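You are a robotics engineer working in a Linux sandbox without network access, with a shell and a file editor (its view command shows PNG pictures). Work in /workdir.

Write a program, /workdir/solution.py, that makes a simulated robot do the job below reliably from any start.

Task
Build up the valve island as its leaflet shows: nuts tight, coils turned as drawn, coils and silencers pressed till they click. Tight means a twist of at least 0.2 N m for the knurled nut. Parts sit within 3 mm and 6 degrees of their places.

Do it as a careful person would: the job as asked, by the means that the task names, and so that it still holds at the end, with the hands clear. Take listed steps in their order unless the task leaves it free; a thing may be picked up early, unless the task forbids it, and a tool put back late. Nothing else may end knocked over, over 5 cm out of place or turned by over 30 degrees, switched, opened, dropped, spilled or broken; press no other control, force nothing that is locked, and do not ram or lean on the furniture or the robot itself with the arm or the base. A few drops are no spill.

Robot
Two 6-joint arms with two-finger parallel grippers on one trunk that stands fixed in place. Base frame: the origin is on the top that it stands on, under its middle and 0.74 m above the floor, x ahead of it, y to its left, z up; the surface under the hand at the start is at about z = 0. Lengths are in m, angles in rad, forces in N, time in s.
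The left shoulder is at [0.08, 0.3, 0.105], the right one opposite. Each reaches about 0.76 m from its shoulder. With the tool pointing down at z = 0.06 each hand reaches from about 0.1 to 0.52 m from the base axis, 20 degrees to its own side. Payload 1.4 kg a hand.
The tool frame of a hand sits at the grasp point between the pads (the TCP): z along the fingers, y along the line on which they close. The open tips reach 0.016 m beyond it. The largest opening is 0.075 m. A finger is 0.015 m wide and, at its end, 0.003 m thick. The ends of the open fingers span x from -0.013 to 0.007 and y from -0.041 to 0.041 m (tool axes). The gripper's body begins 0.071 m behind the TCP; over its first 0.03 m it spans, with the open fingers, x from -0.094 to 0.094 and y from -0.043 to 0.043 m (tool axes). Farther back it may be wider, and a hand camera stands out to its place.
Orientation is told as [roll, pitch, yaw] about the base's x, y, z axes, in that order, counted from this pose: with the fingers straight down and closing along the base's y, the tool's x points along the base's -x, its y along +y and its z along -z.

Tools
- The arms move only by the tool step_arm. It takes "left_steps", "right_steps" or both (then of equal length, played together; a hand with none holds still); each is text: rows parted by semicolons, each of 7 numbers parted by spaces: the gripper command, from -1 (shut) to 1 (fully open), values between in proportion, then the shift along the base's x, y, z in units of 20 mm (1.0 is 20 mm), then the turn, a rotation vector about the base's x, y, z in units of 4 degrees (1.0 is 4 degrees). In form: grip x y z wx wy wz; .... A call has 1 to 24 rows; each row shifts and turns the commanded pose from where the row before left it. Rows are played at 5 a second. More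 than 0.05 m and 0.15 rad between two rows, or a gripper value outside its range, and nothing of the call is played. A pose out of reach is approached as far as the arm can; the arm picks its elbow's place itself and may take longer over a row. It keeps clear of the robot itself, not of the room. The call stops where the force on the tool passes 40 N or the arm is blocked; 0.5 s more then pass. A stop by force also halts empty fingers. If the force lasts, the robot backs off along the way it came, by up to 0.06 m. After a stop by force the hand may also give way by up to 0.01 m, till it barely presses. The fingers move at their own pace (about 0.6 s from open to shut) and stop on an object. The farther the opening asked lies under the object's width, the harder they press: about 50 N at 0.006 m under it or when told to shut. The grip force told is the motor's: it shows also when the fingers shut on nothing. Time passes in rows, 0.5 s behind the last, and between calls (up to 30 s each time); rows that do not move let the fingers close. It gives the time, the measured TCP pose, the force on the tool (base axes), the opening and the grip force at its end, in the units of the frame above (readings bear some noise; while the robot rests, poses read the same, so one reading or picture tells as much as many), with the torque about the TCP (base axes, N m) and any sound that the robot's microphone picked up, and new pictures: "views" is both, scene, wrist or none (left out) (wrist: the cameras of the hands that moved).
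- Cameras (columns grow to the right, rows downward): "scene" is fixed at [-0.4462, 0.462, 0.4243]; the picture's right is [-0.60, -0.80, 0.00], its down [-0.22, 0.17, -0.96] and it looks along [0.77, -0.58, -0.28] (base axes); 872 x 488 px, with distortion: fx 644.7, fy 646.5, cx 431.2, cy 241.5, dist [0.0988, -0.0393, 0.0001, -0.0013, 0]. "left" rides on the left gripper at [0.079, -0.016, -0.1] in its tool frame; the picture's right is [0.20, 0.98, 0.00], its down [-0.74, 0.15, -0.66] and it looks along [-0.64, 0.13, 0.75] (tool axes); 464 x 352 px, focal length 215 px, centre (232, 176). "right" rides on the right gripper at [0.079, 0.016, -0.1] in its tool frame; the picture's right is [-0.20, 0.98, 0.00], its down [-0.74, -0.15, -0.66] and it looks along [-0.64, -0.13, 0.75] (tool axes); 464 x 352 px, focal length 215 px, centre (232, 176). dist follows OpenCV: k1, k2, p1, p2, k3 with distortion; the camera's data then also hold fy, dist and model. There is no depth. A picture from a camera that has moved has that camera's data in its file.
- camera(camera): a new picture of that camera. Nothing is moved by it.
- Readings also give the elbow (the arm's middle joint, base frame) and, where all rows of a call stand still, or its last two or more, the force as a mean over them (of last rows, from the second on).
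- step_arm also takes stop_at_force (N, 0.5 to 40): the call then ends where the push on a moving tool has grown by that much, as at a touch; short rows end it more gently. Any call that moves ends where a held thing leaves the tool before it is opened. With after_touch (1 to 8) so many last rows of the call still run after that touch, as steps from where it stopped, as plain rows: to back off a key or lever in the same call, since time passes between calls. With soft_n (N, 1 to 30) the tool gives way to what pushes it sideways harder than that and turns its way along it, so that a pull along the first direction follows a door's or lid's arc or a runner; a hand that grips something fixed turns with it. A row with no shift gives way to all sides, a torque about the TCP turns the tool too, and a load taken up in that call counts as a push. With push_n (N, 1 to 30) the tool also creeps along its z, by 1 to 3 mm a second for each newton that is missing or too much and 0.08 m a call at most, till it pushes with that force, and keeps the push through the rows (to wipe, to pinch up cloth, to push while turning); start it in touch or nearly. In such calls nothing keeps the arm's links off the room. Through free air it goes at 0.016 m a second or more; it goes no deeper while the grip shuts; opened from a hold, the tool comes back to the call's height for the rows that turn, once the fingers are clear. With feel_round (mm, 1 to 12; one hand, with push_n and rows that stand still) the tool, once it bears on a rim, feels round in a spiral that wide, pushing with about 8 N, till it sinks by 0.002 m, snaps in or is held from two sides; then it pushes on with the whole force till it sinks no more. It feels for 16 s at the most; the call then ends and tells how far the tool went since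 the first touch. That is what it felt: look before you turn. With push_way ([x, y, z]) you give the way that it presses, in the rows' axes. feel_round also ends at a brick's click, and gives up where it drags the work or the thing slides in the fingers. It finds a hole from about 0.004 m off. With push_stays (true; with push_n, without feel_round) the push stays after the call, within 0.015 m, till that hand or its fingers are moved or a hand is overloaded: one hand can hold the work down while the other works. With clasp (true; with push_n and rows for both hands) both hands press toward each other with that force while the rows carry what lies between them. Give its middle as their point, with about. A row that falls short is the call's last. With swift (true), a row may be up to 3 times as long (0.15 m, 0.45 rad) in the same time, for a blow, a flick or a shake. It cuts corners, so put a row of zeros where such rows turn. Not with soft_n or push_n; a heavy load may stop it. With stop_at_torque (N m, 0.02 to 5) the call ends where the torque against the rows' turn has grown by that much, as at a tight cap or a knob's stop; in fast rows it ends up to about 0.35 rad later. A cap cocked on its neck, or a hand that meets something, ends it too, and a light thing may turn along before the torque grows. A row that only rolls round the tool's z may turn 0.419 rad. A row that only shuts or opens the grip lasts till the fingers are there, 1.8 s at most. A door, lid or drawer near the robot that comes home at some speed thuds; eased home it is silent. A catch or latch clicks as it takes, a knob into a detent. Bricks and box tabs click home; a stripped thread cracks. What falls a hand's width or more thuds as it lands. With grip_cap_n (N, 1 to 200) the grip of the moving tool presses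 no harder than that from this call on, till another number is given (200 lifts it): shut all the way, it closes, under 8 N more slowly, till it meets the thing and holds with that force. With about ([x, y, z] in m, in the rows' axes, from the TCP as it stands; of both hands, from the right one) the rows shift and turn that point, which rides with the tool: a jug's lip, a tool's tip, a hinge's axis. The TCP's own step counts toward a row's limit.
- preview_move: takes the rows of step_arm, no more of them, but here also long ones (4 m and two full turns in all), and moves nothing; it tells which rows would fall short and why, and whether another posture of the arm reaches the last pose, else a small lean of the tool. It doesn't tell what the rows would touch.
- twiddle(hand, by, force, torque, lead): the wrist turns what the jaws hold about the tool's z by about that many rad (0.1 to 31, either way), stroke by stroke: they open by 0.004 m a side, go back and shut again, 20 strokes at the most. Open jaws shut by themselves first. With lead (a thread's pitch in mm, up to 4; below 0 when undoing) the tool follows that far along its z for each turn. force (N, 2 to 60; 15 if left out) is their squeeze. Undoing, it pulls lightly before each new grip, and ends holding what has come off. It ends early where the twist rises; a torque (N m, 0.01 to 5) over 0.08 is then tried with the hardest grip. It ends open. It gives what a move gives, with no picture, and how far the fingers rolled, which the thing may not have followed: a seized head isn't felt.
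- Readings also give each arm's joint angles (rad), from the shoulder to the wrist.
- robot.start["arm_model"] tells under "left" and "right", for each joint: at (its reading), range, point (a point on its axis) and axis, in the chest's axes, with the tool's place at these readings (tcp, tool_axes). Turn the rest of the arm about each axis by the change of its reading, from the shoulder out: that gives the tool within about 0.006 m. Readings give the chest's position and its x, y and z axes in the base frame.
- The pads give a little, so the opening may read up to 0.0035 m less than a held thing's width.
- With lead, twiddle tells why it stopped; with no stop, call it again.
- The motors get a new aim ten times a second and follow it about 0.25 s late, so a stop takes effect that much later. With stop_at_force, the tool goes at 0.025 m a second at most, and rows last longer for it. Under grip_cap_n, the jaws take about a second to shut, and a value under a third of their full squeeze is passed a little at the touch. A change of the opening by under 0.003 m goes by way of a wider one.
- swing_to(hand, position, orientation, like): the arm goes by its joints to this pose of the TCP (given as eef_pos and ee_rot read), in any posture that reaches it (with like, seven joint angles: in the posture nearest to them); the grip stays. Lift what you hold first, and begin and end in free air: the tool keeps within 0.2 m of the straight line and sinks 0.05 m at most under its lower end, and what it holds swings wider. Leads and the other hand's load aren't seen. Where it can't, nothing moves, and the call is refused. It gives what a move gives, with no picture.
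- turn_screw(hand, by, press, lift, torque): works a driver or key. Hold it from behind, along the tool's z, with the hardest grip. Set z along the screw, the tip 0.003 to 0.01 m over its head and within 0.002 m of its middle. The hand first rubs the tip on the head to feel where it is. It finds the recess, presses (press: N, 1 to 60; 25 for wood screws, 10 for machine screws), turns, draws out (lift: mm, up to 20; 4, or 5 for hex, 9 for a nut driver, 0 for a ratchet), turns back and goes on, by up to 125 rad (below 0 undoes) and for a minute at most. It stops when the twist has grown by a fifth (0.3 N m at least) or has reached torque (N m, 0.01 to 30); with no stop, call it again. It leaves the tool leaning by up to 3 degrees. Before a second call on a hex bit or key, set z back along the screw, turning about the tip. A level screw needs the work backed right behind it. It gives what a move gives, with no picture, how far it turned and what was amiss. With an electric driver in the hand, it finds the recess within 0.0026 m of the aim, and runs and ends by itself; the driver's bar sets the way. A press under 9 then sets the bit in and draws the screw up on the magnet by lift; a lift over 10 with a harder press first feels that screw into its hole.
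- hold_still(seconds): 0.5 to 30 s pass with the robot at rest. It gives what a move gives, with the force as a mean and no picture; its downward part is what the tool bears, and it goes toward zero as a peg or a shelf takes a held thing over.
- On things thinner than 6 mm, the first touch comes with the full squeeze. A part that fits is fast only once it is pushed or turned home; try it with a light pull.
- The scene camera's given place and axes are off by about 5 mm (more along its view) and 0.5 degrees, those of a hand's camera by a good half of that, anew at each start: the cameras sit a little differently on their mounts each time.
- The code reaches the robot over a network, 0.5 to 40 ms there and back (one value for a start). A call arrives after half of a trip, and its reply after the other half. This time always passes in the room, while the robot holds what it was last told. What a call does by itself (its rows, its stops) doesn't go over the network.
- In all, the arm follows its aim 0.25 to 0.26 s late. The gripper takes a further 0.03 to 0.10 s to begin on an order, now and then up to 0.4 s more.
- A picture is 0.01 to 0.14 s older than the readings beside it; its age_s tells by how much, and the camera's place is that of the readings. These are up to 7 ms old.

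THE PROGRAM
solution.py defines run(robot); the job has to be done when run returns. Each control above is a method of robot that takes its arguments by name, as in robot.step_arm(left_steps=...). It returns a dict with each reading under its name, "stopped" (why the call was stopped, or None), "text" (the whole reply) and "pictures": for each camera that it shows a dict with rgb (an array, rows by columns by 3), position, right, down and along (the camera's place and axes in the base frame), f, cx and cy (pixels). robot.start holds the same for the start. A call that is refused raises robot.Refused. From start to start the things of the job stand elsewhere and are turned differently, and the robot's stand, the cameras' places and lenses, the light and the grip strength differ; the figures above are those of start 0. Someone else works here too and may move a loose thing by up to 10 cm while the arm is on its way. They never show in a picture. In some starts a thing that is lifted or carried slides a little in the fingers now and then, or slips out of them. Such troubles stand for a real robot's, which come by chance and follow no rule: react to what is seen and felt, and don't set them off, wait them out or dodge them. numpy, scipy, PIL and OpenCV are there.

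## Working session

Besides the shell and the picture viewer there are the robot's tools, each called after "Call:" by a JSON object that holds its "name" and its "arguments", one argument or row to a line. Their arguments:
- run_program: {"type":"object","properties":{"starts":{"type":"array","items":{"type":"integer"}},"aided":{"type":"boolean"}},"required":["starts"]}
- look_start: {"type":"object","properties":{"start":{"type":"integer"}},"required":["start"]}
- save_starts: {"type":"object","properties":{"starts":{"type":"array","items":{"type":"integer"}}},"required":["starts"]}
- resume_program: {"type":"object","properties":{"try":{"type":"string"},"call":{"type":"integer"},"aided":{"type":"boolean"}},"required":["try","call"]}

Start 0 reads:
clock: 0.0
left_eef_pos: [0.3971, 0.2978, 0.1316]
left_ee_rot: [-0.004, 0.005, 0.002]
left_ft_force: [-0.5, -0.6, -0.5]
left_torque: [-0.01, 0.0, 0.0]
left_width: 0.0749
left_grasp_force: 0.0
left_joint angles: [0.003, 0.436, 0.0, 1.267, 1.443, 1.567, 0.005]
left_elbow: [0.191, 0.299, 0.3441]
right_eef_pos: [0.3985, -0.2977, 0.131]
right_ee_rot: [0.004, -0.002, -0.001]
right_ft_force: [-0.2, -0.2, -0.3]
right_torque: [0.02, 0.0, 0.01]
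right_width: 0.0749
right_grasp_force: 0.0
right_joint angles: [0.003, 0.435, 0.0, 1.271, 1.435, 1.567, 0.005]
right_elbow: [0.1909, -0.299, 0.3451]
chest position: [0.0, 0.0, 0.1051]
chest axes: [[1.0, 0.0, 0.0], [0.0, 1.0, 0.0], [0.0, 0.0, 1.0]]
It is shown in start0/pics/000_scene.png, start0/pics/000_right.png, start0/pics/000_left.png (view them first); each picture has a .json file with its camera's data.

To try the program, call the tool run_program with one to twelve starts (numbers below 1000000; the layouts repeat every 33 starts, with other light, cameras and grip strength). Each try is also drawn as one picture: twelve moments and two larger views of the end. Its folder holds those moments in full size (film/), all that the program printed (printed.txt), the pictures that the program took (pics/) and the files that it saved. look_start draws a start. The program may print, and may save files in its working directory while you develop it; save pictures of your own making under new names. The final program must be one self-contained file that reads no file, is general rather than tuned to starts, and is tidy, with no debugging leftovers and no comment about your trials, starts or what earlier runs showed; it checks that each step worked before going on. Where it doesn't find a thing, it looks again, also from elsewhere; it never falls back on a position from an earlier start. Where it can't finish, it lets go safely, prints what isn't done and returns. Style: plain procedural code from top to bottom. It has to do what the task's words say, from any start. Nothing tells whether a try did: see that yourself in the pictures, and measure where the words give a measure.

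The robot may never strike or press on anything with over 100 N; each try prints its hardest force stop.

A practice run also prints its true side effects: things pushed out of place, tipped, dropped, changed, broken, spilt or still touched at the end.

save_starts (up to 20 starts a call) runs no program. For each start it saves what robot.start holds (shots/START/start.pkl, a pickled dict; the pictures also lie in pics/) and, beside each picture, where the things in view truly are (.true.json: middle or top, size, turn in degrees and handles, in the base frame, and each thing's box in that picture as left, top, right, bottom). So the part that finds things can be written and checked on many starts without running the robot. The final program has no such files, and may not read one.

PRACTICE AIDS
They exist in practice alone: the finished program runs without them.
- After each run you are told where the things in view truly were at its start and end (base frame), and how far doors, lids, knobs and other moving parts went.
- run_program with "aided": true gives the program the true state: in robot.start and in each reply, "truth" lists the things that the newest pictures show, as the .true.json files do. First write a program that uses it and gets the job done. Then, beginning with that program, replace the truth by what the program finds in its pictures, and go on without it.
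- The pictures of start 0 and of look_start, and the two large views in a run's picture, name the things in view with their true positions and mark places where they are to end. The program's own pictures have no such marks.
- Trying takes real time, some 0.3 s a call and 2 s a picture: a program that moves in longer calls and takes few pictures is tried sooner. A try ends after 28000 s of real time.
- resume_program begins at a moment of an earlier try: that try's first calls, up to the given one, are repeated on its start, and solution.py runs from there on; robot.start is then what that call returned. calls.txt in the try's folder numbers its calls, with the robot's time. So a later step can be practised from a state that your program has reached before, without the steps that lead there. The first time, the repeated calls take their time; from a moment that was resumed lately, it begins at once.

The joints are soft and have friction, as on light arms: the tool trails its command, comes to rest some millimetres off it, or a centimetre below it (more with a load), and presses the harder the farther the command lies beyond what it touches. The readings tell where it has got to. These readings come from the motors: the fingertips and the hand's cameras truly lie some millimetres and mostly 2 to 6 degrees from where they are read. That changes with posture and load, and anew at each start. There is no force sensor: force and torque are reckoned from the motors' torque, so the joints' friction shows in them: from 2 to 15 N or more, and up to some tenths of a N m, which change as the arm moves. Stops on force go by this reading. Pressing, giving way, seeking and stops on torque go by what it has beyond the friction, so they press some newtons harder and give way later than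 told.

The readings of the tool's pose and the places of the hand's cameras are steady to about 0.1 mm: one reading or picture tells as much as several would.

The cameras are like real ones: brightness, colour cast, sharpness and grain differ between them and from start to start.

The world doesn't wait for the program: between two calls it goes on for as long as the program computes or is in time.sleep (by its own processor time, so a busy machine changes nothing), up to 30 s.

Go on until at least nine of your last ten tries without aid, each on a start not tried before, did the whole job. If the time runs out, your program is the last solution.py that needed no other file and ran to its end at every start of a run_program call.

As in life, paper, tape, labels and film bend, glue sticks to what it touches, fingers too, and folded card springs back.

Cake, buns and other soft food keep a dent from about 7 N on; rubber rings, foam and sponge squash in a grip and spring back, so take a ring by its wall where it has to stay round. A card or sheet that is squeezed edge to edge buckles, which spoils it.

```bash
cd /workdir && ls -laR . | head -50 && cat start0/pics/*.json && nproc && free -g && python3 -c "import cv2, scipy, numpy; print(cv2.__version__, scipy.__version__, numpy.__version__)"
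```

```text
.:
total 16
drwxr-xr-x  4 agent agent 4096 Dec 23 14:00 .
drwxr-xr-x 22 root  root  4096 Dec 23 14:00 ..
drwxr-xr-x  2 agent agent 4096 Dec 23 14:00 pics
drwxr-xr-x  3 agent agent 4096 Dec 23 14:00 start0

./pics:
total 8
drwxr-xr-x 2 agent agent 4096 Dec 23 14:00 .
drwxr-xr-x 4 agent agent 4096 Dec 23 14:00 ..

./start0:
total 12
drwxr-xr-x 3 agent agent 4096 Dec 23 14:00 .
drwxr-xr-x 4 agent agent 4096 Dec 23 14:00 ..
drwxr-xr-x 2 agent agent 4096 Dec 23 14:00 pics

./start0/pics:
total 1012
drwxr-xr-x 2 agent agent   4096 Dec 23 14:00 .
drwxr-xr-x 3 agent agent   4096 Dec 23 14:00 ..
-rw-r--r-- 1 agent agent    197 Jan  1  1970 000_left.json
-rw-r--r-- 1 agent agent 201818 Jan  1  1970 000_left.png
-rw-r--r-- 1 agent agent    199 Jan  1  1970 000_right.json
-rw-r--r-- 1 agent agent 245542 Jan  1  1970 000_right.png
-rw-r--r-- 1 agent agent    278 Jan  1  1970 000_scene.json
-rw-r--r-- 1 agent agent 563671 Jan  1  1970 000_scene.png
{"position": [0.3197, 0.2816, 0.2321], "right": [-0.2049, 0.9787, -0.0017], "down": [0.741, 0.1562, 0.653], "along": [0.6394, 0.1326, -0.7573], "f": 214.8, "cx": 232.0, "cy": 176.0, "age_s": 0.029}{"position": [0.3192, -0.2816, 0.2312], "right": [0.2043, 0.9789, 0.0043], "down": [0.7365, -0.1566, 0.6581], "along": [0.6449, -0.1313, -0.753], "f": 214.8, "cx": 232.0, "cy": 176.0, "age_s": 0.037}{"position": [-0.4462, 0.462, 0.4243], "right": [-0.6002, -0.7998, 0.0], "down": [-0.2245, 0.1684, -0.9598], "along": [0.7677, -0.5761, -0.2806], "f": 644.7, "cx": 431.2, "cy": 241.5, "fy": 646.5, "dist": [0.0988, -0.0393, 0.0001, -0.0013, 0], "model": "radial", "age_s": 0.027}2
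               total        used        free      shared  buff/cache   available
Mem:               3           0           3           0           0           3
Swap:              0           0           0
4.12.0 1.16.1 2.3.5
```

View /workdir/start0/pics/000_scene.png

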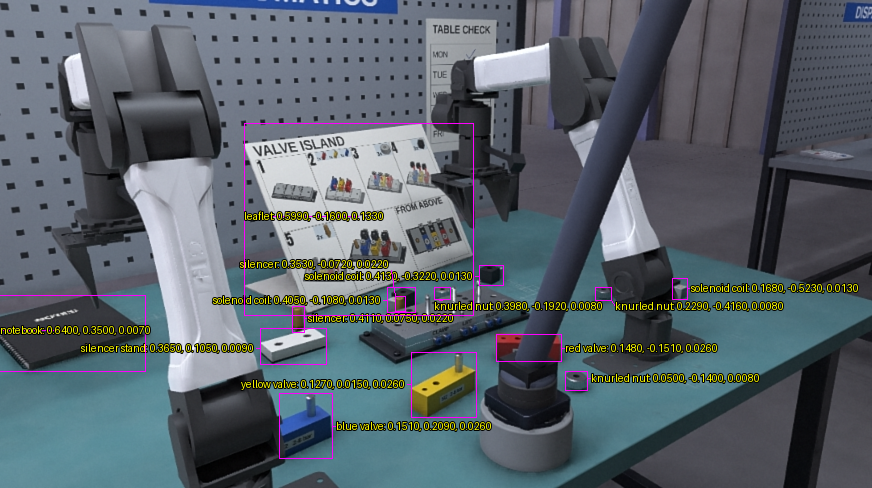

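View /workdir/start0/pics/000_right.png

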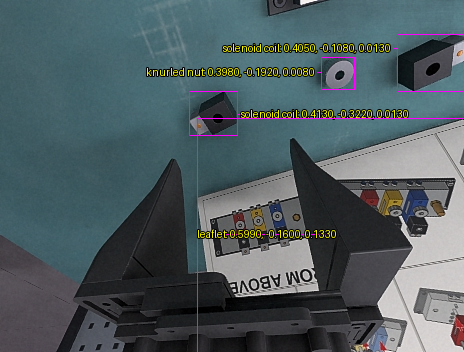

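View /workdir/start0/pics/000_left.png

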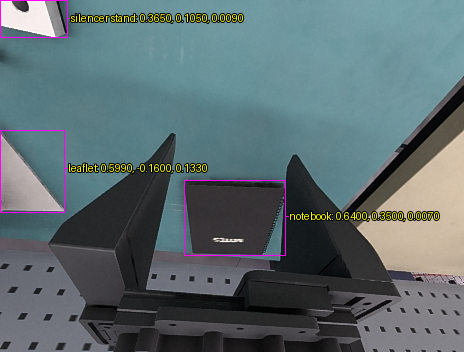

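Call:
{"name": "save_starts", "arguments": {
  "starts": [0,1,2,3,4,5,6,7,8,9,10,11,12,13,14,15,16,17,18,19]
}}

```text
shots/0: start.pkl, pics/000_scene.true.json, pics/000_right.true.json, pics/000_left.true.json
shots/1: start.pkl, pics/000_scene.true.json, pics/000_right.true.json, pics/000_left.true.json
shots/2: start.pkl, pics/000_scene.true.json, pics/000_right.true.json, pics/000_left.true.json
shots/3: start.pkl, pics/000_scene.true.json, pics/000_right.true.json, pics/000_left.true.json
shots/4: start.pkl, pics/000_scene.true.json, pics/000_right.true.json, pics/000_left.true.json
shots/5: start.pkl, pics/000_scene.true.json, pics/000_right.true.json, pics/000_left.true.json
shots/6: start.pkl, pics/000_scene.true.json, pics/000_right.true.json, pics/000_left.true.json
shots/7: start.pkl, pics/000_scene.true.json, pics/000_right.true.json, pics/000_left.true.json
shots/8: start.pkl, pics/000_scene.true.json, pics/000_right.true.json, pics/000_left.true.json
shots/9: start.pkl, pics/000_scene.true.json, pics/000_right.true.json, pics/000_left.true.json
shots/10: start.pkl, pics/000_scene.true.json, pics/000_right.true.json, pics/000_left.true.json
shots/11: start.pkl, pics/000_scene.true.json, pics/000_right.true.json, pics/000_left.true.json
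shots/12: start.pkl, pics/000_scene.true.json, pics/000_right.true.json, pics/000_left.true.json
shots/13: start.pkl, pics/000_scene.true.json, pics/000_right.true.json, pics/000_left.true.json
shots/14: start.pkl, pics/000_scene.true.json, pics/000_right.true.json, pics/000_left.true.json
shots/15: start.pkl, pics/000_scene.true.json, pics/000_right.true.json, pics/000_left.true.json
shots/16: start.pkl, pics/000_scene.true.json, pics/000_right.true.json, pics/000_left.true.json
shots/17: start.pkl, pics/000_scene.true.json, pics/000_right.true.json, pics/000_left.true.json
shots/18: start.pkl, pics/000_scene.true.json, pics/000_right.true.json, pics/000_left.true.json
shots/19: start.pkl, pics/000_scene.true.json, pics/000_right.true.json, pics/000_left.true.json
```

```bash
cd /workdir && ls shots/0/pics; cat shots/0/pics/000_scene.true.json; echo; cat shots/0/pics/000_right.true.json; echo; python3 -c "
import pickle
s=pickle.load(open('shots/0/start.pkl','rb'))
for k,v in s.items():
    if k!='pictures': print(k, ':', v)
for k,v in s['pictures'].items():
    print(k,{a:(b if a!='rgb' else (b.shape,b.dtype)) for a,b in v.items()})
"
```

```text
000_left.json
000_left.png
000_left.true.json
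000_right.json
000_right.png
000_right.true.json
000_scene.json
000_scene.png
000_scene.true.json
{"time_s": 0.0, "things": [{"name": "blue valve", "centre": [0.151, 0.209, 0.026], "size": [0.028, 0.088, 0.052], "yaw": -176.0, "tilt": 0, "foot_top_z": [0.0, 0.052], "box": [279, 393, 332, 458]}, {"name": "yellow valve", "centre": [0.127, 0.015, 0.026], "size": [0.028, 0.088, 0.052], "yaw": -170.0, "tilt": 0, "foot_top_z": [0.0, 0.052], "box": [411, 352, 476, 417]}, {"name": "red valve", "centre": [0.148, -0.151, 0.026], "size": [0.028, 0.088, 0.052], "yaw": 141.0, "tilt": 0, "foot_top_z": [0.0, 0.052], "box": [496, 334, 561, 361]}, {"name": "knurled nut", "centre": [0.05, -0.14, 0.008], "size": [0.026, 0.026, 0.016], "yaw": -123.0, "tilt": 0, "foot_top_z": [0.0, 0.016], "box": [565, 371, 587, 390]}, {"name": "solenoid coil", "centre": [0.168, -0.523, 0.013], "size": [0.028, 0.046, 0.026], "yaw": 94.0, "tilt": 0, "foot_top_z": [0.0, 0.026], "box": [672, 278, 687, 299]}, {"name": "knurled nut", "centre": [0.398, -0.192, 0.008], "size": [0.026, 0.026, 0.016], "yaw": -149.0, "tilt": 0, "foot_top_z": [0.0, 0.016], "box": [434, 287, 450, 299]}, {"name": "solenoid coil", "centre": [0.405, -0.108, 0.013], "size": [0.028, 0.046, 0.026], "yaw": 16.0, "tilt": 0, "foot_top_z": [0.0, 0.026], "box": [387, 287, 415, 312]}, {"name": "knurled nut", "centre": [0.229, -0.416, 0.008], "size": [0.026, 0.026, 0.016], "yaw": -19.0, "tilt": 0, "foot_top_z": [0.0, 0.016], "box": [595, 287, 611, 300]}, {"name": "solenoid coil", "centre": [0.413, -0.322, 0.013], "size": [0.028, 0.046, 0.026], "yaw": -164.0, "tilt": 0, "foot_top_z": [0.0, 0.026], "box": [479, 265, 503, 285]}, {"name": "silencer", "centre": [0.411, 0.075, 0.022], "size": [0.019, 0.019, 0.044], "yaw": -7.0, "tilt": 0, "foot_top_z": [0.0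, 0.044], "box": [292, 306, 304, 332]}, {"name": "silencer", "centre": [0.353, -0.072, 0.022], "size": [0.019, 0.019, 0.044], "yaw": 30.0, "tilt": 0, "foot_top_z": [0.0, 0.044], "box": [395, 296, 405, 311]}, {"name": "silencer stand", "centre": [0.365, 0.105, 0.009], "size": [0.082, 0.038, 0.018], "yaw": -90.0, "tilt": 0, "foot_top_z": [0.0, 0.018], "box": [260, 328, 326, 364]}, {"name": "leaflet", "centre": [0.599, -0.16, 0.133], "size": [0.42, 0.193, 0.265], "yaw": -81.0, "tilt": 0, "foot_top_z": [0.0, 0.265], "box": [244, 123, 473, 315]}, {"name": "notebook", "centre": [0.64, 0.35, 0.007], "size": [0.155, 0.21, 0.013], "yaw": -82.0, "tilt": 0, "foot_top_z": [0.0, 0.013], "box": [-17, 295, 145, 371]}]}
{"time_s": 0.0, "things": [{"name": "blue valve", "centre": [0.151, 0.209, 0.026], "size": [0.028, 0.088, 0.052], "yaw": -176.0, "tilt": 0, "foot_top_z": [0.0, 0.052]}, {"name": "yellow valve", "centre": [0.127, 0.015, 0.026], "size": [0.028, 0.088, 0.052], "yaw": -170.0, "tilt": 0, "foot_top_z": [0.0, 0.052]}, {"name": "red valve", "centre": [0.148, -0.151, 0.026], "size": [0.028, 0.088, 0.052], "yaw": 141.0, "tilt": 0, "foot_top_z": [0.0, 0.052]}, {"name": "knurled nut", "centre": [0.05, -0.14, 0.008], "size": [0.026, 0.026, 0.016], "yaw": -123.0, "tilt": 0, "foot_top_z": [0.0, 0.016]}, {"name": "solenoid coil", "centre": [0.168, -0.523, 0.013], "size": [0.028, 0.046, 0.026], "yaw": 94.0, "tilt": 0, "foot_top_z": [0.0, 0.026]}, {"name": "knurled nut", "centre": [0.398, -0.192, 0.008], "size": [0.026, 0.026, 0.016], "yaw": -149.0, "tilt": 0, "foot_top_z": [0.0, 0.016], "box": [321, 57, 354, 89]}, {"name": "solenoid coil", "centre": [0.405, -0.108, 0.013], "size": [0.028, 0.046, 0.026], "yaw": 16.0, "tilt": 0, "foot_top_z": [0.0, 0.026], "box": [397, 34, 464, 91]}, {"name":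 "knurled nut", "centre": [0.229, -0.416, 0.008], "size": [0.026, 0.026, 0.016], "yaw": -19.0, "tilt": 0, "foot_top_z": [0.0, 0.016]}, {"name": "solenoid coil", "centre": [0.413, -0.322, 0.013], "size": [0.028, 0.046, 0.026], "yaw": -164.0, "tilt": 0, "foot_top_z": [0.0, 0.026], "box": [189, 91, 237, 135]}, {"name": "silencer", "centre": [0.411, 0.075, 0.022], "size": [0.019, 0.019, 0.044], "yaw": -7.0, "tilt": 0, "foot_top_z": [0.0, 0.044]}, {"name": "silencer", "centre": [0.353, -0.072, 0.022], "size": [0.019, 0.019, 0.044], "yaw": 30.0, "tilt": 0, "foot_top_z": [0.0, 0.044]}, {"name": "silencer stand", "centre": [0.365, 0.105, 0.009], "size": [0.082, 0.038, 0.018], "yaw": -90.0, "tilt": 0, "foot_top_z": [0.0, 0.018]}, {"name": "leaflet", "centre": [0.599, -0.16, 0.133], "size": [0.42, 0.193, 0.265], "yaw": -81.0, "tilt": 0, "foot_top_z": [0.0, 0.265], "box": [197, 118, 464, 352]}, {"name": "notebook", "centre": [0.64, 0.35, 0.007], "size": [0.155, 0.21, 0.013], "yaw": -82.0, "tilt": 0, "foot_top_z": [0.0, 0.013]}]}
stopped : None
text : clock: 0.0
left_eef_pos: [0.3971, 0.2978, 0.1316]
left_ee_rot: [-0.004, 0.005, 0.002]
left_ft_force: [-0.5, -0.6, -0.5]
left_torque: [-0.01, 0.0, 0.0]
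left_width: 0.0749
left_grasp_force: 0.0
left_joint angles: [0.003, 0.436, 0.0, 1.267, 1.443, 1.567, 0.005]
left_elbow: [0.191, 0.299, 0.3441]
right_eef_pos: [0.3985, -0.2977, 0.131]
right_ee_rot: [0.004, -0.002, -0.001]
right_ft_force: [-0.2, -0.2, -0.3]
right_torque: [0.02, 0.0, 0.01]
right_width: 0.0749
right_grasp_force: 0.0
right_joint angles: [0.003, 0.435, 0.0, 1.271, 1.435, 1.567, 0.005]
right_elbow: [0.1909, -0.299, 0.3451]
chest position: [0.0, 0.0, 0.1051]
chest axes: [[1.0, 0.0, 0.0], [0.0, 1.0, 0.0], [0.0, 0.0, 1.0]]
clock : 0.0
left_eef_pos : [0.3971, 0.2978, 0.1316]
left_ee_rot : [-0.004, 0.005, 0.002]
left_ft_force : [-0.5, -0.6, -0.5]
left_torque : [-0.01, 0.0, 0.0]
left_width : 0.0749
left_grasp_force : 0.0
left_joint angles : [0.003, 0.436, 0.0, 1.267, 1.443, 1.567, 0.005]
left_elbow : [0.191, 0.299, 0.3441]
right_eef_pos : [0.3985, -0.2977, 0.131]
right_ee_rot : [0.004, -0.002, -0.001]
right_ft_force : [-0.2, -0.2, -0.3]
right_torque : [0.02, 0.0, 0.01]
right_width : 0.0749
right_grasp_force : 0.0
right_joint angles : [0.003, 0.435, 0.0, 1.271, 1.435, 1.567, 0.005]
right_elbow : [0.1909, -0.299, 0.3451]
chest position : [0.0, 0.0, 0.1051]
chest axes : [[1.0, 0.0, 0.0], [0.0, 1.0, 0.0], [0.0, 0.0, 1.0]]
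arm_model : {'left': {'at': [0.00419, 0.43563, 0.0, 1.26641, 1.44426, 1.56783, 0.00593], 'range': [[-2.58309, 3.01942], [-1.53589, 2.05949], [0.0, 0.0], [0.03491, 3.05433], [-1.53589, 1.53589], [0.03491, 3.10669], [-2.05949, 2.05949]], 'point': [[0.06, 0.3, -0.0409], [0.08, 0.2999, 0.0], [0.08, 0.2999, 0.0], [0.1914, 0.2994, 0.2394], [0.4422, 0.2984, 0.2668], [0.4813, 0.2982, 0.1926], [0.4416, 0.2983, 0.1575]], 'axis': [[0.0, 0.0, -1.0], [0.0042, 1.0, 0.0], [0.0, 0.0, 0.0], [0.0042, 1.0, 0.0], [0.0042, 1.0, 0.0], [1.0, -0.0042, -0.0048], [0.0049, 0.0029, 1.0]], 'slides': [False, False, False, False, False, False, False], 'tcp': [0.397, 0.2978, 0.0267], 'tool_axes': [[-1.0, -0.0018, 0.0049], [-0.0018, 1.0, -0.0029], [-0.0049, -0.0029, -1.0]]}, 'right': {'at': [0.00401, 0.43424, 0.0, 1.27095, 1.43414, 1.56748, 0.00611], 'range': [[-2.58309, 3.01942], [-1.53589, 2.05949], [0.0, 0.0], [0.03491, 3.05433], [-1.53589, 1.53589], [0.03491, 3.10669], [-2.05949, 2.05949]], 'point': [[0.06, -0.3, -0.0409], [0.08, -0.2999, 0.0], [0.08, -0.2999, 0.0], [0.1911, -0.2994, 0.2395], [0.4419, -0.2984, 0.2662], [0.4815, -0.2983, 0.1923], [0.4421, -0.2983, 0.1569]], 'axis': [[0.0, 0.0, 1.0], [-0.0041, 1.0, 0.0], [0.0, 0.0, 0.0], [-0.0041, 1.0, 0.0], [-0.0041, 1.0, 0.0], [-1.0, -0.0041, -0.0023], [0.0023, 0.0034, -1.0]], 'slides': [False, False, False, False, False, False, False], 'tcp': [0.3984, -0.2978, 0.0258], 'tool_axes': [[-1.0, 0.002, -0.0023], [0.002, 1.0, 0.0034], [0.0023, 0.0034, -1.0]]}}
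scene {'position': array([-0.4462,  0.462 ,  0.4243]), 'right': array([-0.6002, -0.7998,  0.    ]), 'down': array([-0.2245,  0.1684, -0.9598]), 'along': array([ 0.7677, -0.5761, -0.2806]), 'f': 644.7, 'cx': 431.2, 'cy': 241.5, 'fy': 646.5, 'dist': array([ 0.0988, -0.0393,  0.0001, -0.0013,  0.    ]), 'model': 'radial', 'age_s': 0.027, 'rgb': ((488, 872, 3), dtype('uint8'))}
right {'position': array([ 0.3192, -0.2816,  0.2312]), 'right': array([0.2043, 0.9789, 0.0043]), 'down': array([ 0.7365, -0.1566,  0.6581]), 'along': array([ 0.6449, -0.1313, -0.753 ]), 'f': 214.8, 'cx': 232.0, 'cy': 176.0, 'age_s': 0.037, 'rgb': ((352, 464, 3), dtype('uint8'))}
left {'position': array([0.3197, 0.2816, 0.2321]), 'right': array([-0.2049,  0.9787, -0.0017]), 'down': array([0.741 , 0.1562, 0.653 ]), 'along': array([ 0.6394,  0.1326, -0.7573]), 'f': 214.8, 'cx': 232.0, 'cy': 176.0, 'age_s': 0.029, 'rgb': ((352, 464, 3), dtype('uint8'))}
```

View /workdir/shots/0/pics/000_scene.png

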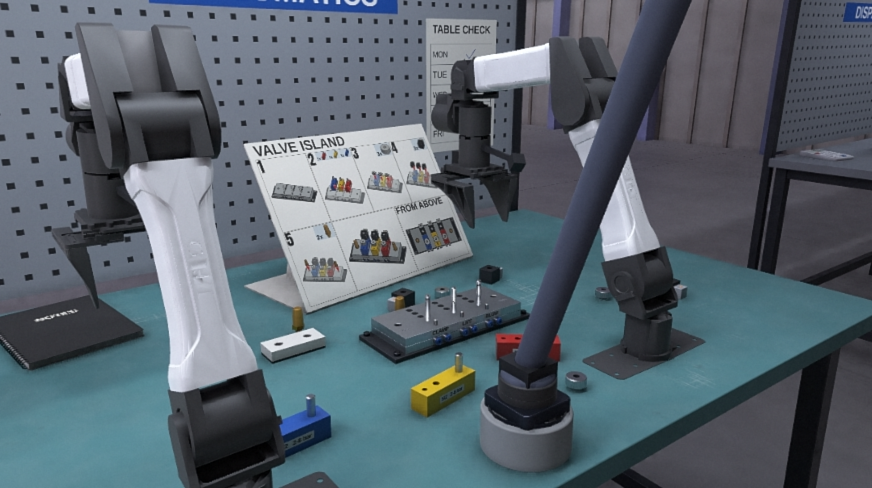

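```bash
cd /workdir && mkdir -p dev && cat > dev/mont.py <<'E'
import sys, cv2, numpy as np
def mont(files, cols, out, scale=1.0, label=True):
    ims=[cv2.imread(f) if isinstance(f,str) else f for f in files]
    ims=[cv2.resize(i,None,fx=scale,fy=scale,interpolation=cv2.INTER_CUBIC if scale>1 else cv2.INTER_AREA) for i in ims]
    h=max(i.shape[0] for i in ims); w=max(i.shape[1] for i in ims)
    rows=(len(ims)+cols-1)//cols
    M=np.zeros((rows*h,cols*w,3),np.uint8)
    for k,i in enumerate(ims):
        if label and isinstance(files[k],str):
            cv2.putText(i,'/'.join(files[k].split('/')[-3:]).replace('/pics/',':'),(4,14),0,0.45,(0,255,255),1)
        M[k//cols*h:k//cols*h+i.shape[0],k%cols*w:k%cols*w+i.shape[1]]=i
    cv2.imwrite(out,M)
if __name__=='__main__':
    mont(sys.argv[4:],int(sys.argv[2]),sys.argv[1],float(sys.argv[3]))
E
python3 dev/mont.py pics/m1.png 2 1 shots/{1,2,3,4,5,6}/pics/000_scene.png
python3 - <<'E'
import json
for s in range(20):
    t=json.load(open(f'/workdir/shots/{s}/pics/000_scene.true.json'))
    c=json.load(open(f'/workdir/shots/{s}/pics/000_scene.json'))
    print(s, c['position'], c['along'], c['f'])
    print('   ', '; '.join(f"{x['name'].replace('solenoid ','').replace('knurled ','').replace(' valve','')} {x['centre'][0]:.2f},{x['centre'][1]:.2f}"+(f" y{x['yaw']:.0f}" if x['name'] not in('knurled nut','silencer') else '')+(f" T{x['tilt']}" if x['tilt'] else '')+(f" z{x['foot_top_z']}" if x['foot_top_z'][0] else '') for x in sorted(t['things'],key=lambda x:x['name'].split()[-1])))
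E
```

```text
0 [-0.4462, 0.462, 0.4243] [0.7677, -0.5761, -0.2806] 644.7
    coil 0.17,-0.52 y94; coil 0.41,-0.11 y16; coil 0.41,-0.32 y-164; leaflet 0.60,-0.16 y-81; notebook 0.64,0.35 y-82; nut 0.05,-0.14; nut 0.40,-0.19; nut 0.23,-0.42; silencer 0.41,0.07; silencer 0.35,-0.07; silencer stand 0.36,0.10 y-90; blue 0.15,0.21 y-176; yellow 0.13,0.01 y-170; red 0.15,-0.15 y141
1 [-0.0089, 0.0472, 1.1125] [0.1747, 0.0219, -0.9844] 518.8
    coil 0.17,-0.00 y-46; coil 0.36,-0.00 y61; coil 0.17,-0.22 y133; leaflet 0.58,0.14 y-89; notebook 0.64,0.65 y-82; nut 0.39,0.10; nut 0.19,0.23; nut 0.09,0.00; silencer 0.18,0.43; silencer 0.43,0.42; silencer stand 0.36,0.41 y-90; yellow 0.27,0.57 y150; red 0.42,0.24 y163
2 [-0.3071, -0.6184, 0.5063] [0.5661, 0.7579, -0.3244] 644.7
    coil 0.22,0.06 y-158; coil 0.38,-0.02 y-70; leaflet 0.60,0.20 y-84; nut 0.29,0.00; nut 0.19,0.24; nut 0.19,0.17; silencer 0.19,0.35; silencer 0.41,0.15; silencer stand 0.36,0.51 y-90; blue 0.18,0.43 y-139; yellow 0.43,0.24 y-141; red 0.15,0.55 y33
3 [-0.2282, -0.6469, 0.5049] [0.5032, 0.7682, -0.3959] 640.3
    coil 0.40,0.30 y-162; coil 0.11,-0.14 y70; coil 0.21,-0.12 y-168; leaflet 0.57,0.24 y-82; notebook 0.64,0.65 y-82; nut 0.36,-0.22; silencer 0.28,0.42; silencer 0.40,0.24; silencer stand 0.36,0.41 y-90; blue 0.18,0.49 y-120; yellow 0.36,0.50 y-78; red 0.16,0.17 y55
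4 [-0.6713, -1.473, 0.4964] [0.5194, 0.8313, -0.1978] 644.7
    coil 0.40,-0.20 y-43; coil 0.18,-0.19 y-14; coil 0.35,-0.42 y-122; leaflet 0.56,-0.06 y-91; notebook 0.64,0.40 y-82; nut 0.35,-0.30; nut 0.14,-0.31; nut 0.22,-0.36; silencer 0.40,0.02; silencer stand 0.36,0.15 y-90; blue 0.13,-0.08 y99; yellow 0.26,0.13 y-106; red 0.14,0.16 y-29
5 [-0.2599, 0.6604, 0.3666] [0.5619, -0.7955, -0.2267] 644.7
    coil 0.24,-0.35 y-173; coil 0.13,-0.11 y13; coil 0.27,-0.52 y30; leaflet 0.60,-0.05 y-92; notebook 0.64,0.35 y-82; nut 0.19,-0.22; nut 0.44,-0.29; nut 0.35,-0.32; silencer 0.37,-0.03; silencer 0.19,-0.13; silencer stand 0.36,0.10 y-90; blue 0.30,0.20 y-109; red 0.12,0.09 y-61
6 [0.3373, 0.0794, 1.1398] [0.0963, -0.179, -0.9791] 488.1
    coil 0.12,-0.01 y-41; coil 0.26,0.11 y-21; coil 0.24,0.04 y142; leaflet 0.65,-0.27 y168 T99 z[-0.04, 0.191]; nut 0.27,-0.04; nut 0.47,0.20; nut 0.30,0.18; silencer 0.57,-0.03; silencer 0.51,-0.07; silencer stand 0.66,-0.01 y180; blue 0.56,0.26 y59; yellow 0.69,0.21 y63; red 0.39,0.19 y-92
7 [-0.2926, 1.3792, 0.6975] [0.3334, -0.8278, -0.4513] 644.7
    coil 0.38,-0.05 y-67; coil 0.38,0.06 y-73; coil 0.08,0.09 y30; leaflet 0.55,0.29 y-93; nut 0.39,0.19; nut 0.24,-0.14; nut 0.18,-0.10; silencer 0.16,0.37; silencer 0.29,0.38; silencer stand 0.32,0.46 y-90; blue 0.07,0.46 y38; yellow 0.28,0.64 y4; red 0.39,0.28 y19
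8 [0.2749, 1.1276, 0.5844] [-0.1231, -0.822, -0.556] 607.9
    coil 0.11,0.18 y136; coil 0.18,-0.09 y-83; coil 0.32,-0.04 y130; leaflet 0.59,0.32 y-103; nut 0.24,-0.04; nut 0.24,-0.09; nut 0.36,0.30; silencer 0.12,0.34; silencer 0.19,0.39; silencer stand 0.36,0.51 y-90; blue 0.16,0.62 y59; yellow 0.28,0.65 y160; red 0.14,0.53 y-102
9 [-0.2352, 0.7398, 0.412] [0.5244, -0.7948, -0.3055] 644.7
    coil 0.40,-0.18 y-57; coil 0.17,-0.20 y64; coil 0.19,-0.41 y-109; leaflet 0.59,-0.13 y-97; notebook 0.64,0.45 y-82; nut 0.38,-0.11; nut 0.23,-0.24; silencer 0.17,0.04; silencer 0.48,0.23; silencer stand 0.36,0.20 y-90; blue 0.27,0.20 y-99; yellow 0.20,0.30 y73; red 0.39,0.35 y171
10 [-0.5422, 0.899, 0.4801] [0.5795, -0.7778, -0.2435] 644.7
    coil 0.41,-0.24 y79; coil 0.10,-0.47 y165; coil 0.20,-0.43 y145; leaflet 0.62,-0.13 y-99; notebook 0.64,0.35 y-82; nut 0.17,-0.16; nut 0.41,-0.33; nut 0.16,-0.24; silencer 0.41,-0.13; silencer 0.19,0.03; silencer stand 0.36,0.10 y-90; blue 0.24,0.10 y111; yellow 0.32,0.24 y159; red 0.42,-0.03 y151
11 [-0.3271, -1.1454, 0.3825] [0.4285, 0.8819, -0.1968] 644.7
    coil 0.30,-0.22 y112; coil 0.18,-0.18 y-84; coil 0.47,-0.18 y-78; leaflet 0.59,0.09 y-87; notebook 0.64,0.45 y-82; nut 0.40,-0.20; nut 0.19,-0.40; nut 0.43,-0.29; silencer 0.41,0.12; silencer 0.30,0.32; silencer stand 0.36,0.20 y-90; blue 0.42,-0.05 y-142; yellow 0.27,0.22 y-60; red 0.12,-0.03 y48
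12 [-0.5244, 0.8334, 0.3576] [0.8127, -0.5277, -0.2471] 644.7
    coil 0.31,0.01 y158; coil 0.39,0.12 y-111; coil 0.39,-0.06 y-129; leaflet 0.60,0.19 y-79; nut 0.20,0.08; nut 0.20,-0.08; nut 0.41,0.30; silencer 0.29,0.50; silencer 0.19,0.37; silencer stand 0.36,0.51 y-90; blue 0.12,0.58 y-168; yellow 0.31,0.64 y9; red 0.20,0.49 y-153
13 [-0.2279, 0.5625, 0.5275] [0.5981, -0.6901, -0.4074] 644.7
    coil 0.40,-0.14 y-73; coil 0.30,-0.56 y2; coil 0.33,-0.41 y177; leaflet 0.59,-0.19 y-91; notebook 0.64,0.35 y-82; nut 0.20,-0.18; nut 0.14,-0.09; silencer 0.13,-0.17; silencer 0.45,-0.03; silencer stand 0.36,0.10 y-90; blue 0.50,0.19 y66; yellow 0.24,0.22 y-83; red 0.23,0.09 y136
14 [-0.7089, 0.8947, 0.4321] [0.7219, -0.6628, -0.1989] 644.7
    coil 0.48,-0.26 y-15; coil 0.29,-0.20 y-137; coil 0.12,-0.11 y128; leaflet 0.56,0.01 y-82; notebook 0.64,0.50 y-82; nut 0.38,-0.30; nut 0.35,-0.14; nut 0.29,-0.33; silencer 0.17,0.12; silencer 0.29,0.23; silencer stand 0.36,0.26 y-90; blue 0.15,0.03 y122; yellow 0.46,0.34 y-161; red 0.21,0.34 y138
15 [-0.1733, -0.9476, 0.3585] [0.4049, 0.8698, -0.2821] 644.7
    coil 0.41,-0.38 y-110; coil 0.20,-0.34 y-92; coil 0.15,-0.45 y159; leaflet 0.61,-0.06 y-80; notebook 0.64,0.35 y-82; nut 0.41,-0.11; nut 0.13,-0.21; nut 0.35,-0.40; silencer 0.40,0.01; silencer 0.39,-0.17; silencer stand 0.36,0.10 y-90; blue 0.18,0.07 y-129; yellow 0.43,0.25 y-55; red 0.12,-0.09 y72
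16 [0.1931, 1.1588, 0.4593] [-0.0394, -0.9, -0.4341] 596.7
    coil 0.12,-0.02 y-37; coil 0.30,0.07 y-65; coil 0.41,0.05 y103; leaflet 0.61,0.29 y-100; nut 0.17,0.08; nut 0.42,0.21; nut 0.35,-0.01; silencer 0.42,0.40; silencer 0.26,0.69; silencer stand 0.36,0.51 y-90; blue 0.09,0.53 y133; yellow 0.30,0.61 y-109; red 0.40,0.30 y157
17 [-0.6171, -1.2453, 0.8425] [0.4632, 0.783, -0.4152] 644.7
    coil 0.23,-0.24 y-26; coil 0.10,0.05 y-19; coil 0.38,-0.21 y-98; leaflet 0.53,0.10 y-87; notebook 0.59,0.55 y-82; nut 0.35,0.05; nut 0.14,-0.04; silencer 0.36,0.17; silencer 0.37,0.12; silencer stand 0.32,0.30 y-90; blue 0.10,0.46 y100; yellow 0.33,0.44 y-167; red 0.13,0.21 y31
18 [-0.6204, 0.7947, 0.6528] [0.7078, -0.5786, -0.4052] 644.7
    coil 0.18,-0.15 y42; coil 0.31,-0.26 y-119; coil 0.43,-0.13 y-39; leaflet 0.61,0.11 y-86; notebook 0.64,0.50 y-82; nut 0.20,-0.03; nut 0.27,-0.14; nut 0.17,0.04; silencer 0.45,0.32; silencer 0.37,0.45; silencer stand 0.36,0.26 y-90; blue 0.27,0.28 y-155; yellow 0.04,0.14 y-72; red 0.43,0.07 y-79
19 [-0.0736, -0.8872, 0.4627] [0.2952, 0.8681, -0.3991] 562.0
    coil 0.17,-0.43 y-1; coil 0.35,-0.29 y117; coil 0.15,-0.24 y68; leaflet 0.56,-0.13 y-86; notebook 0.59,0.40 y-82; nut 0.36,-0.09; silencer 0.37,0.08; silencer 0.35,-0.03; silencer stand 0.32,0.15 y-90; blue 0.14,0.15 y146; yellow 0.21,0.27 y-68; red 0.41,0.19 y-45
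```

View /workdir/pics/m1.png

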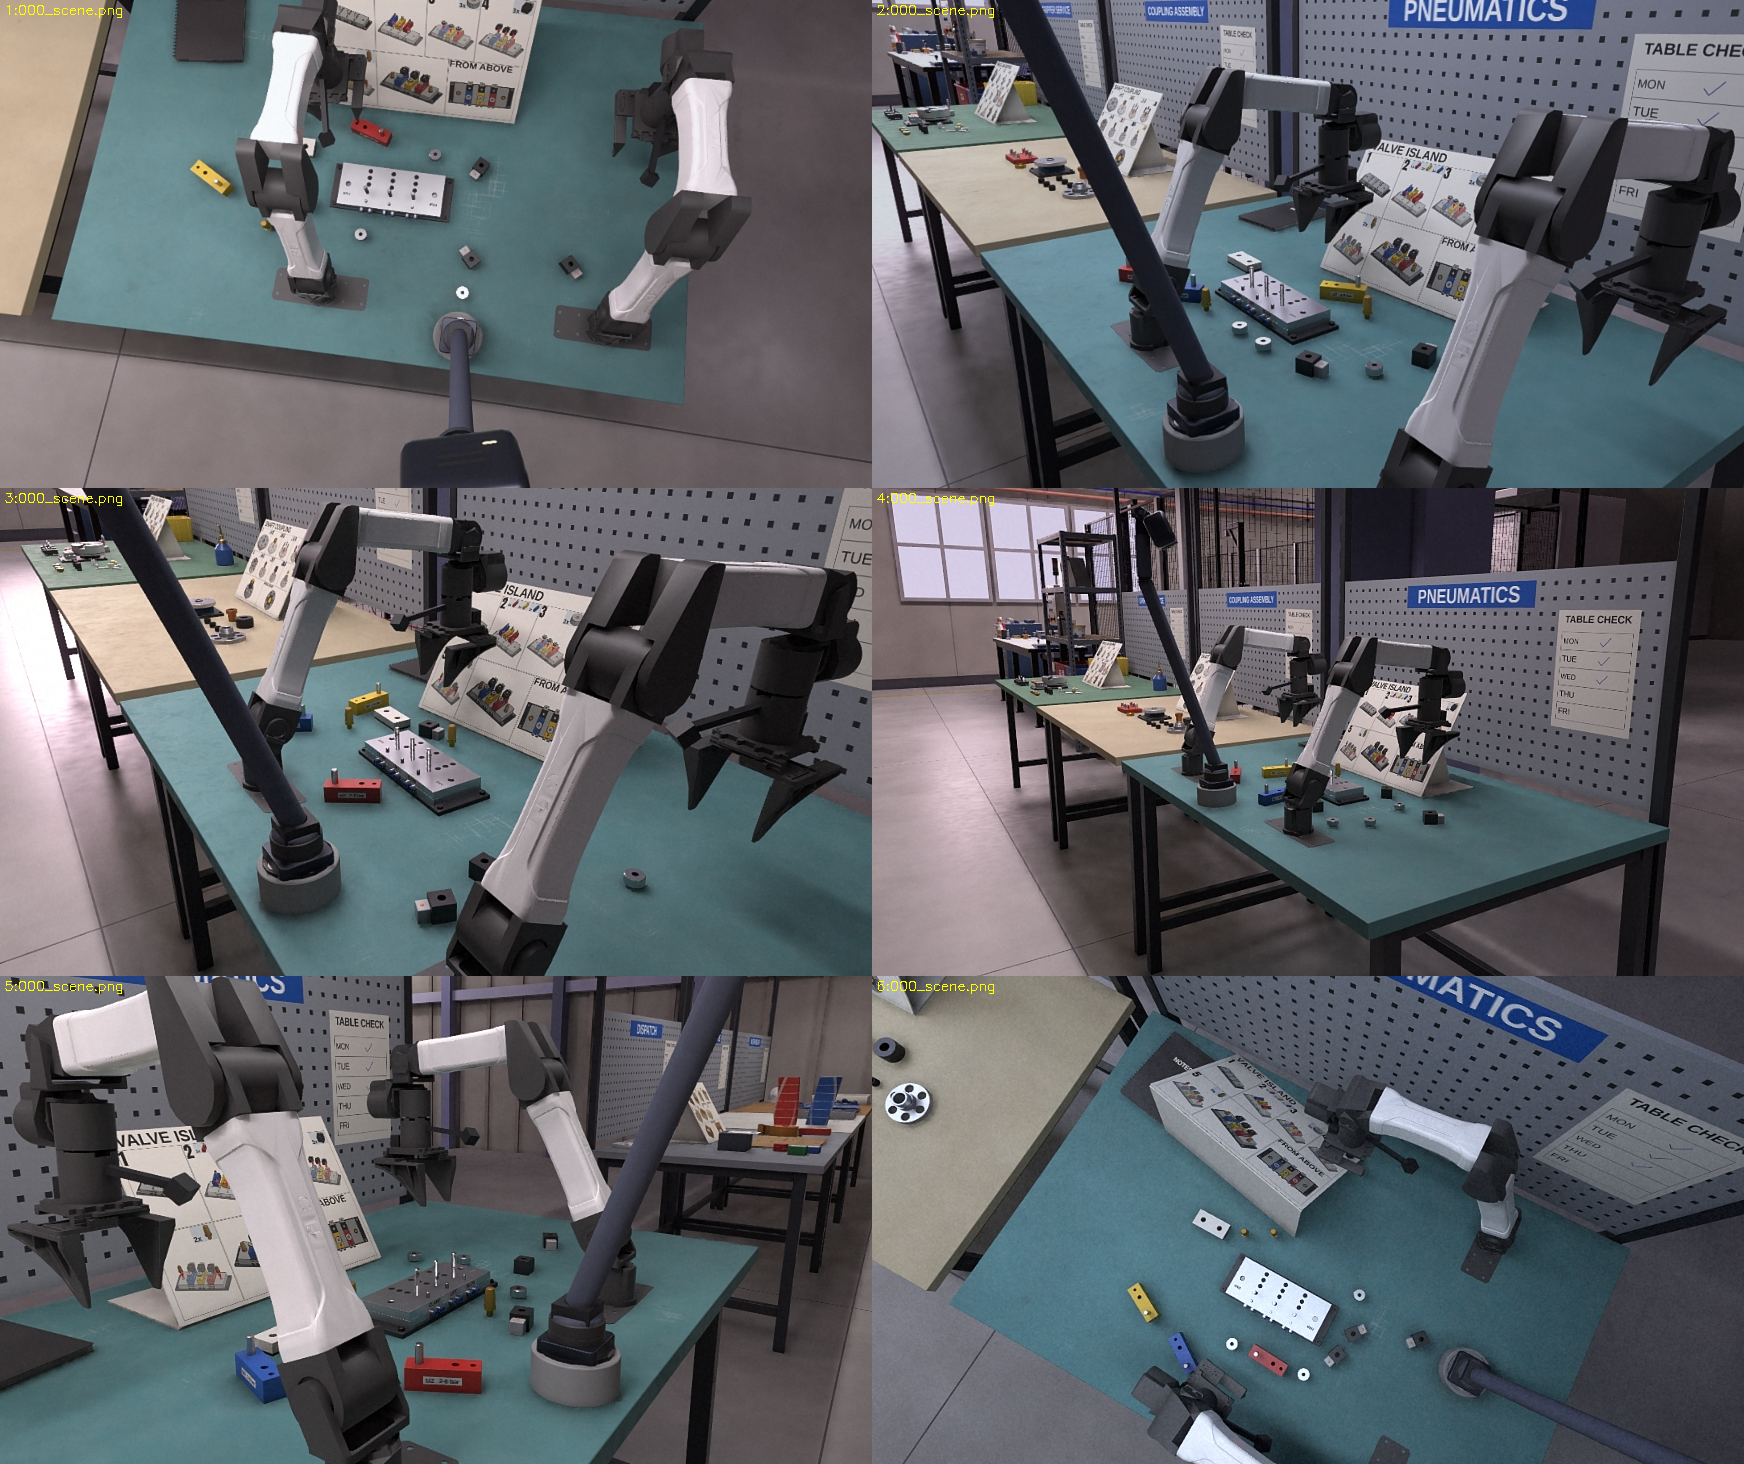

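```bash
cd /workdir && python3 dev/mont.py pics/m1.png 2 1 shots/{7,8,9,10,11,12}/pics/000_scene.png; python3 dev/mont.py pics/m2.png 2 1 shots/{13,14,15,16,17,19}/pics/000_scene.png
```

```text
(no output)
```

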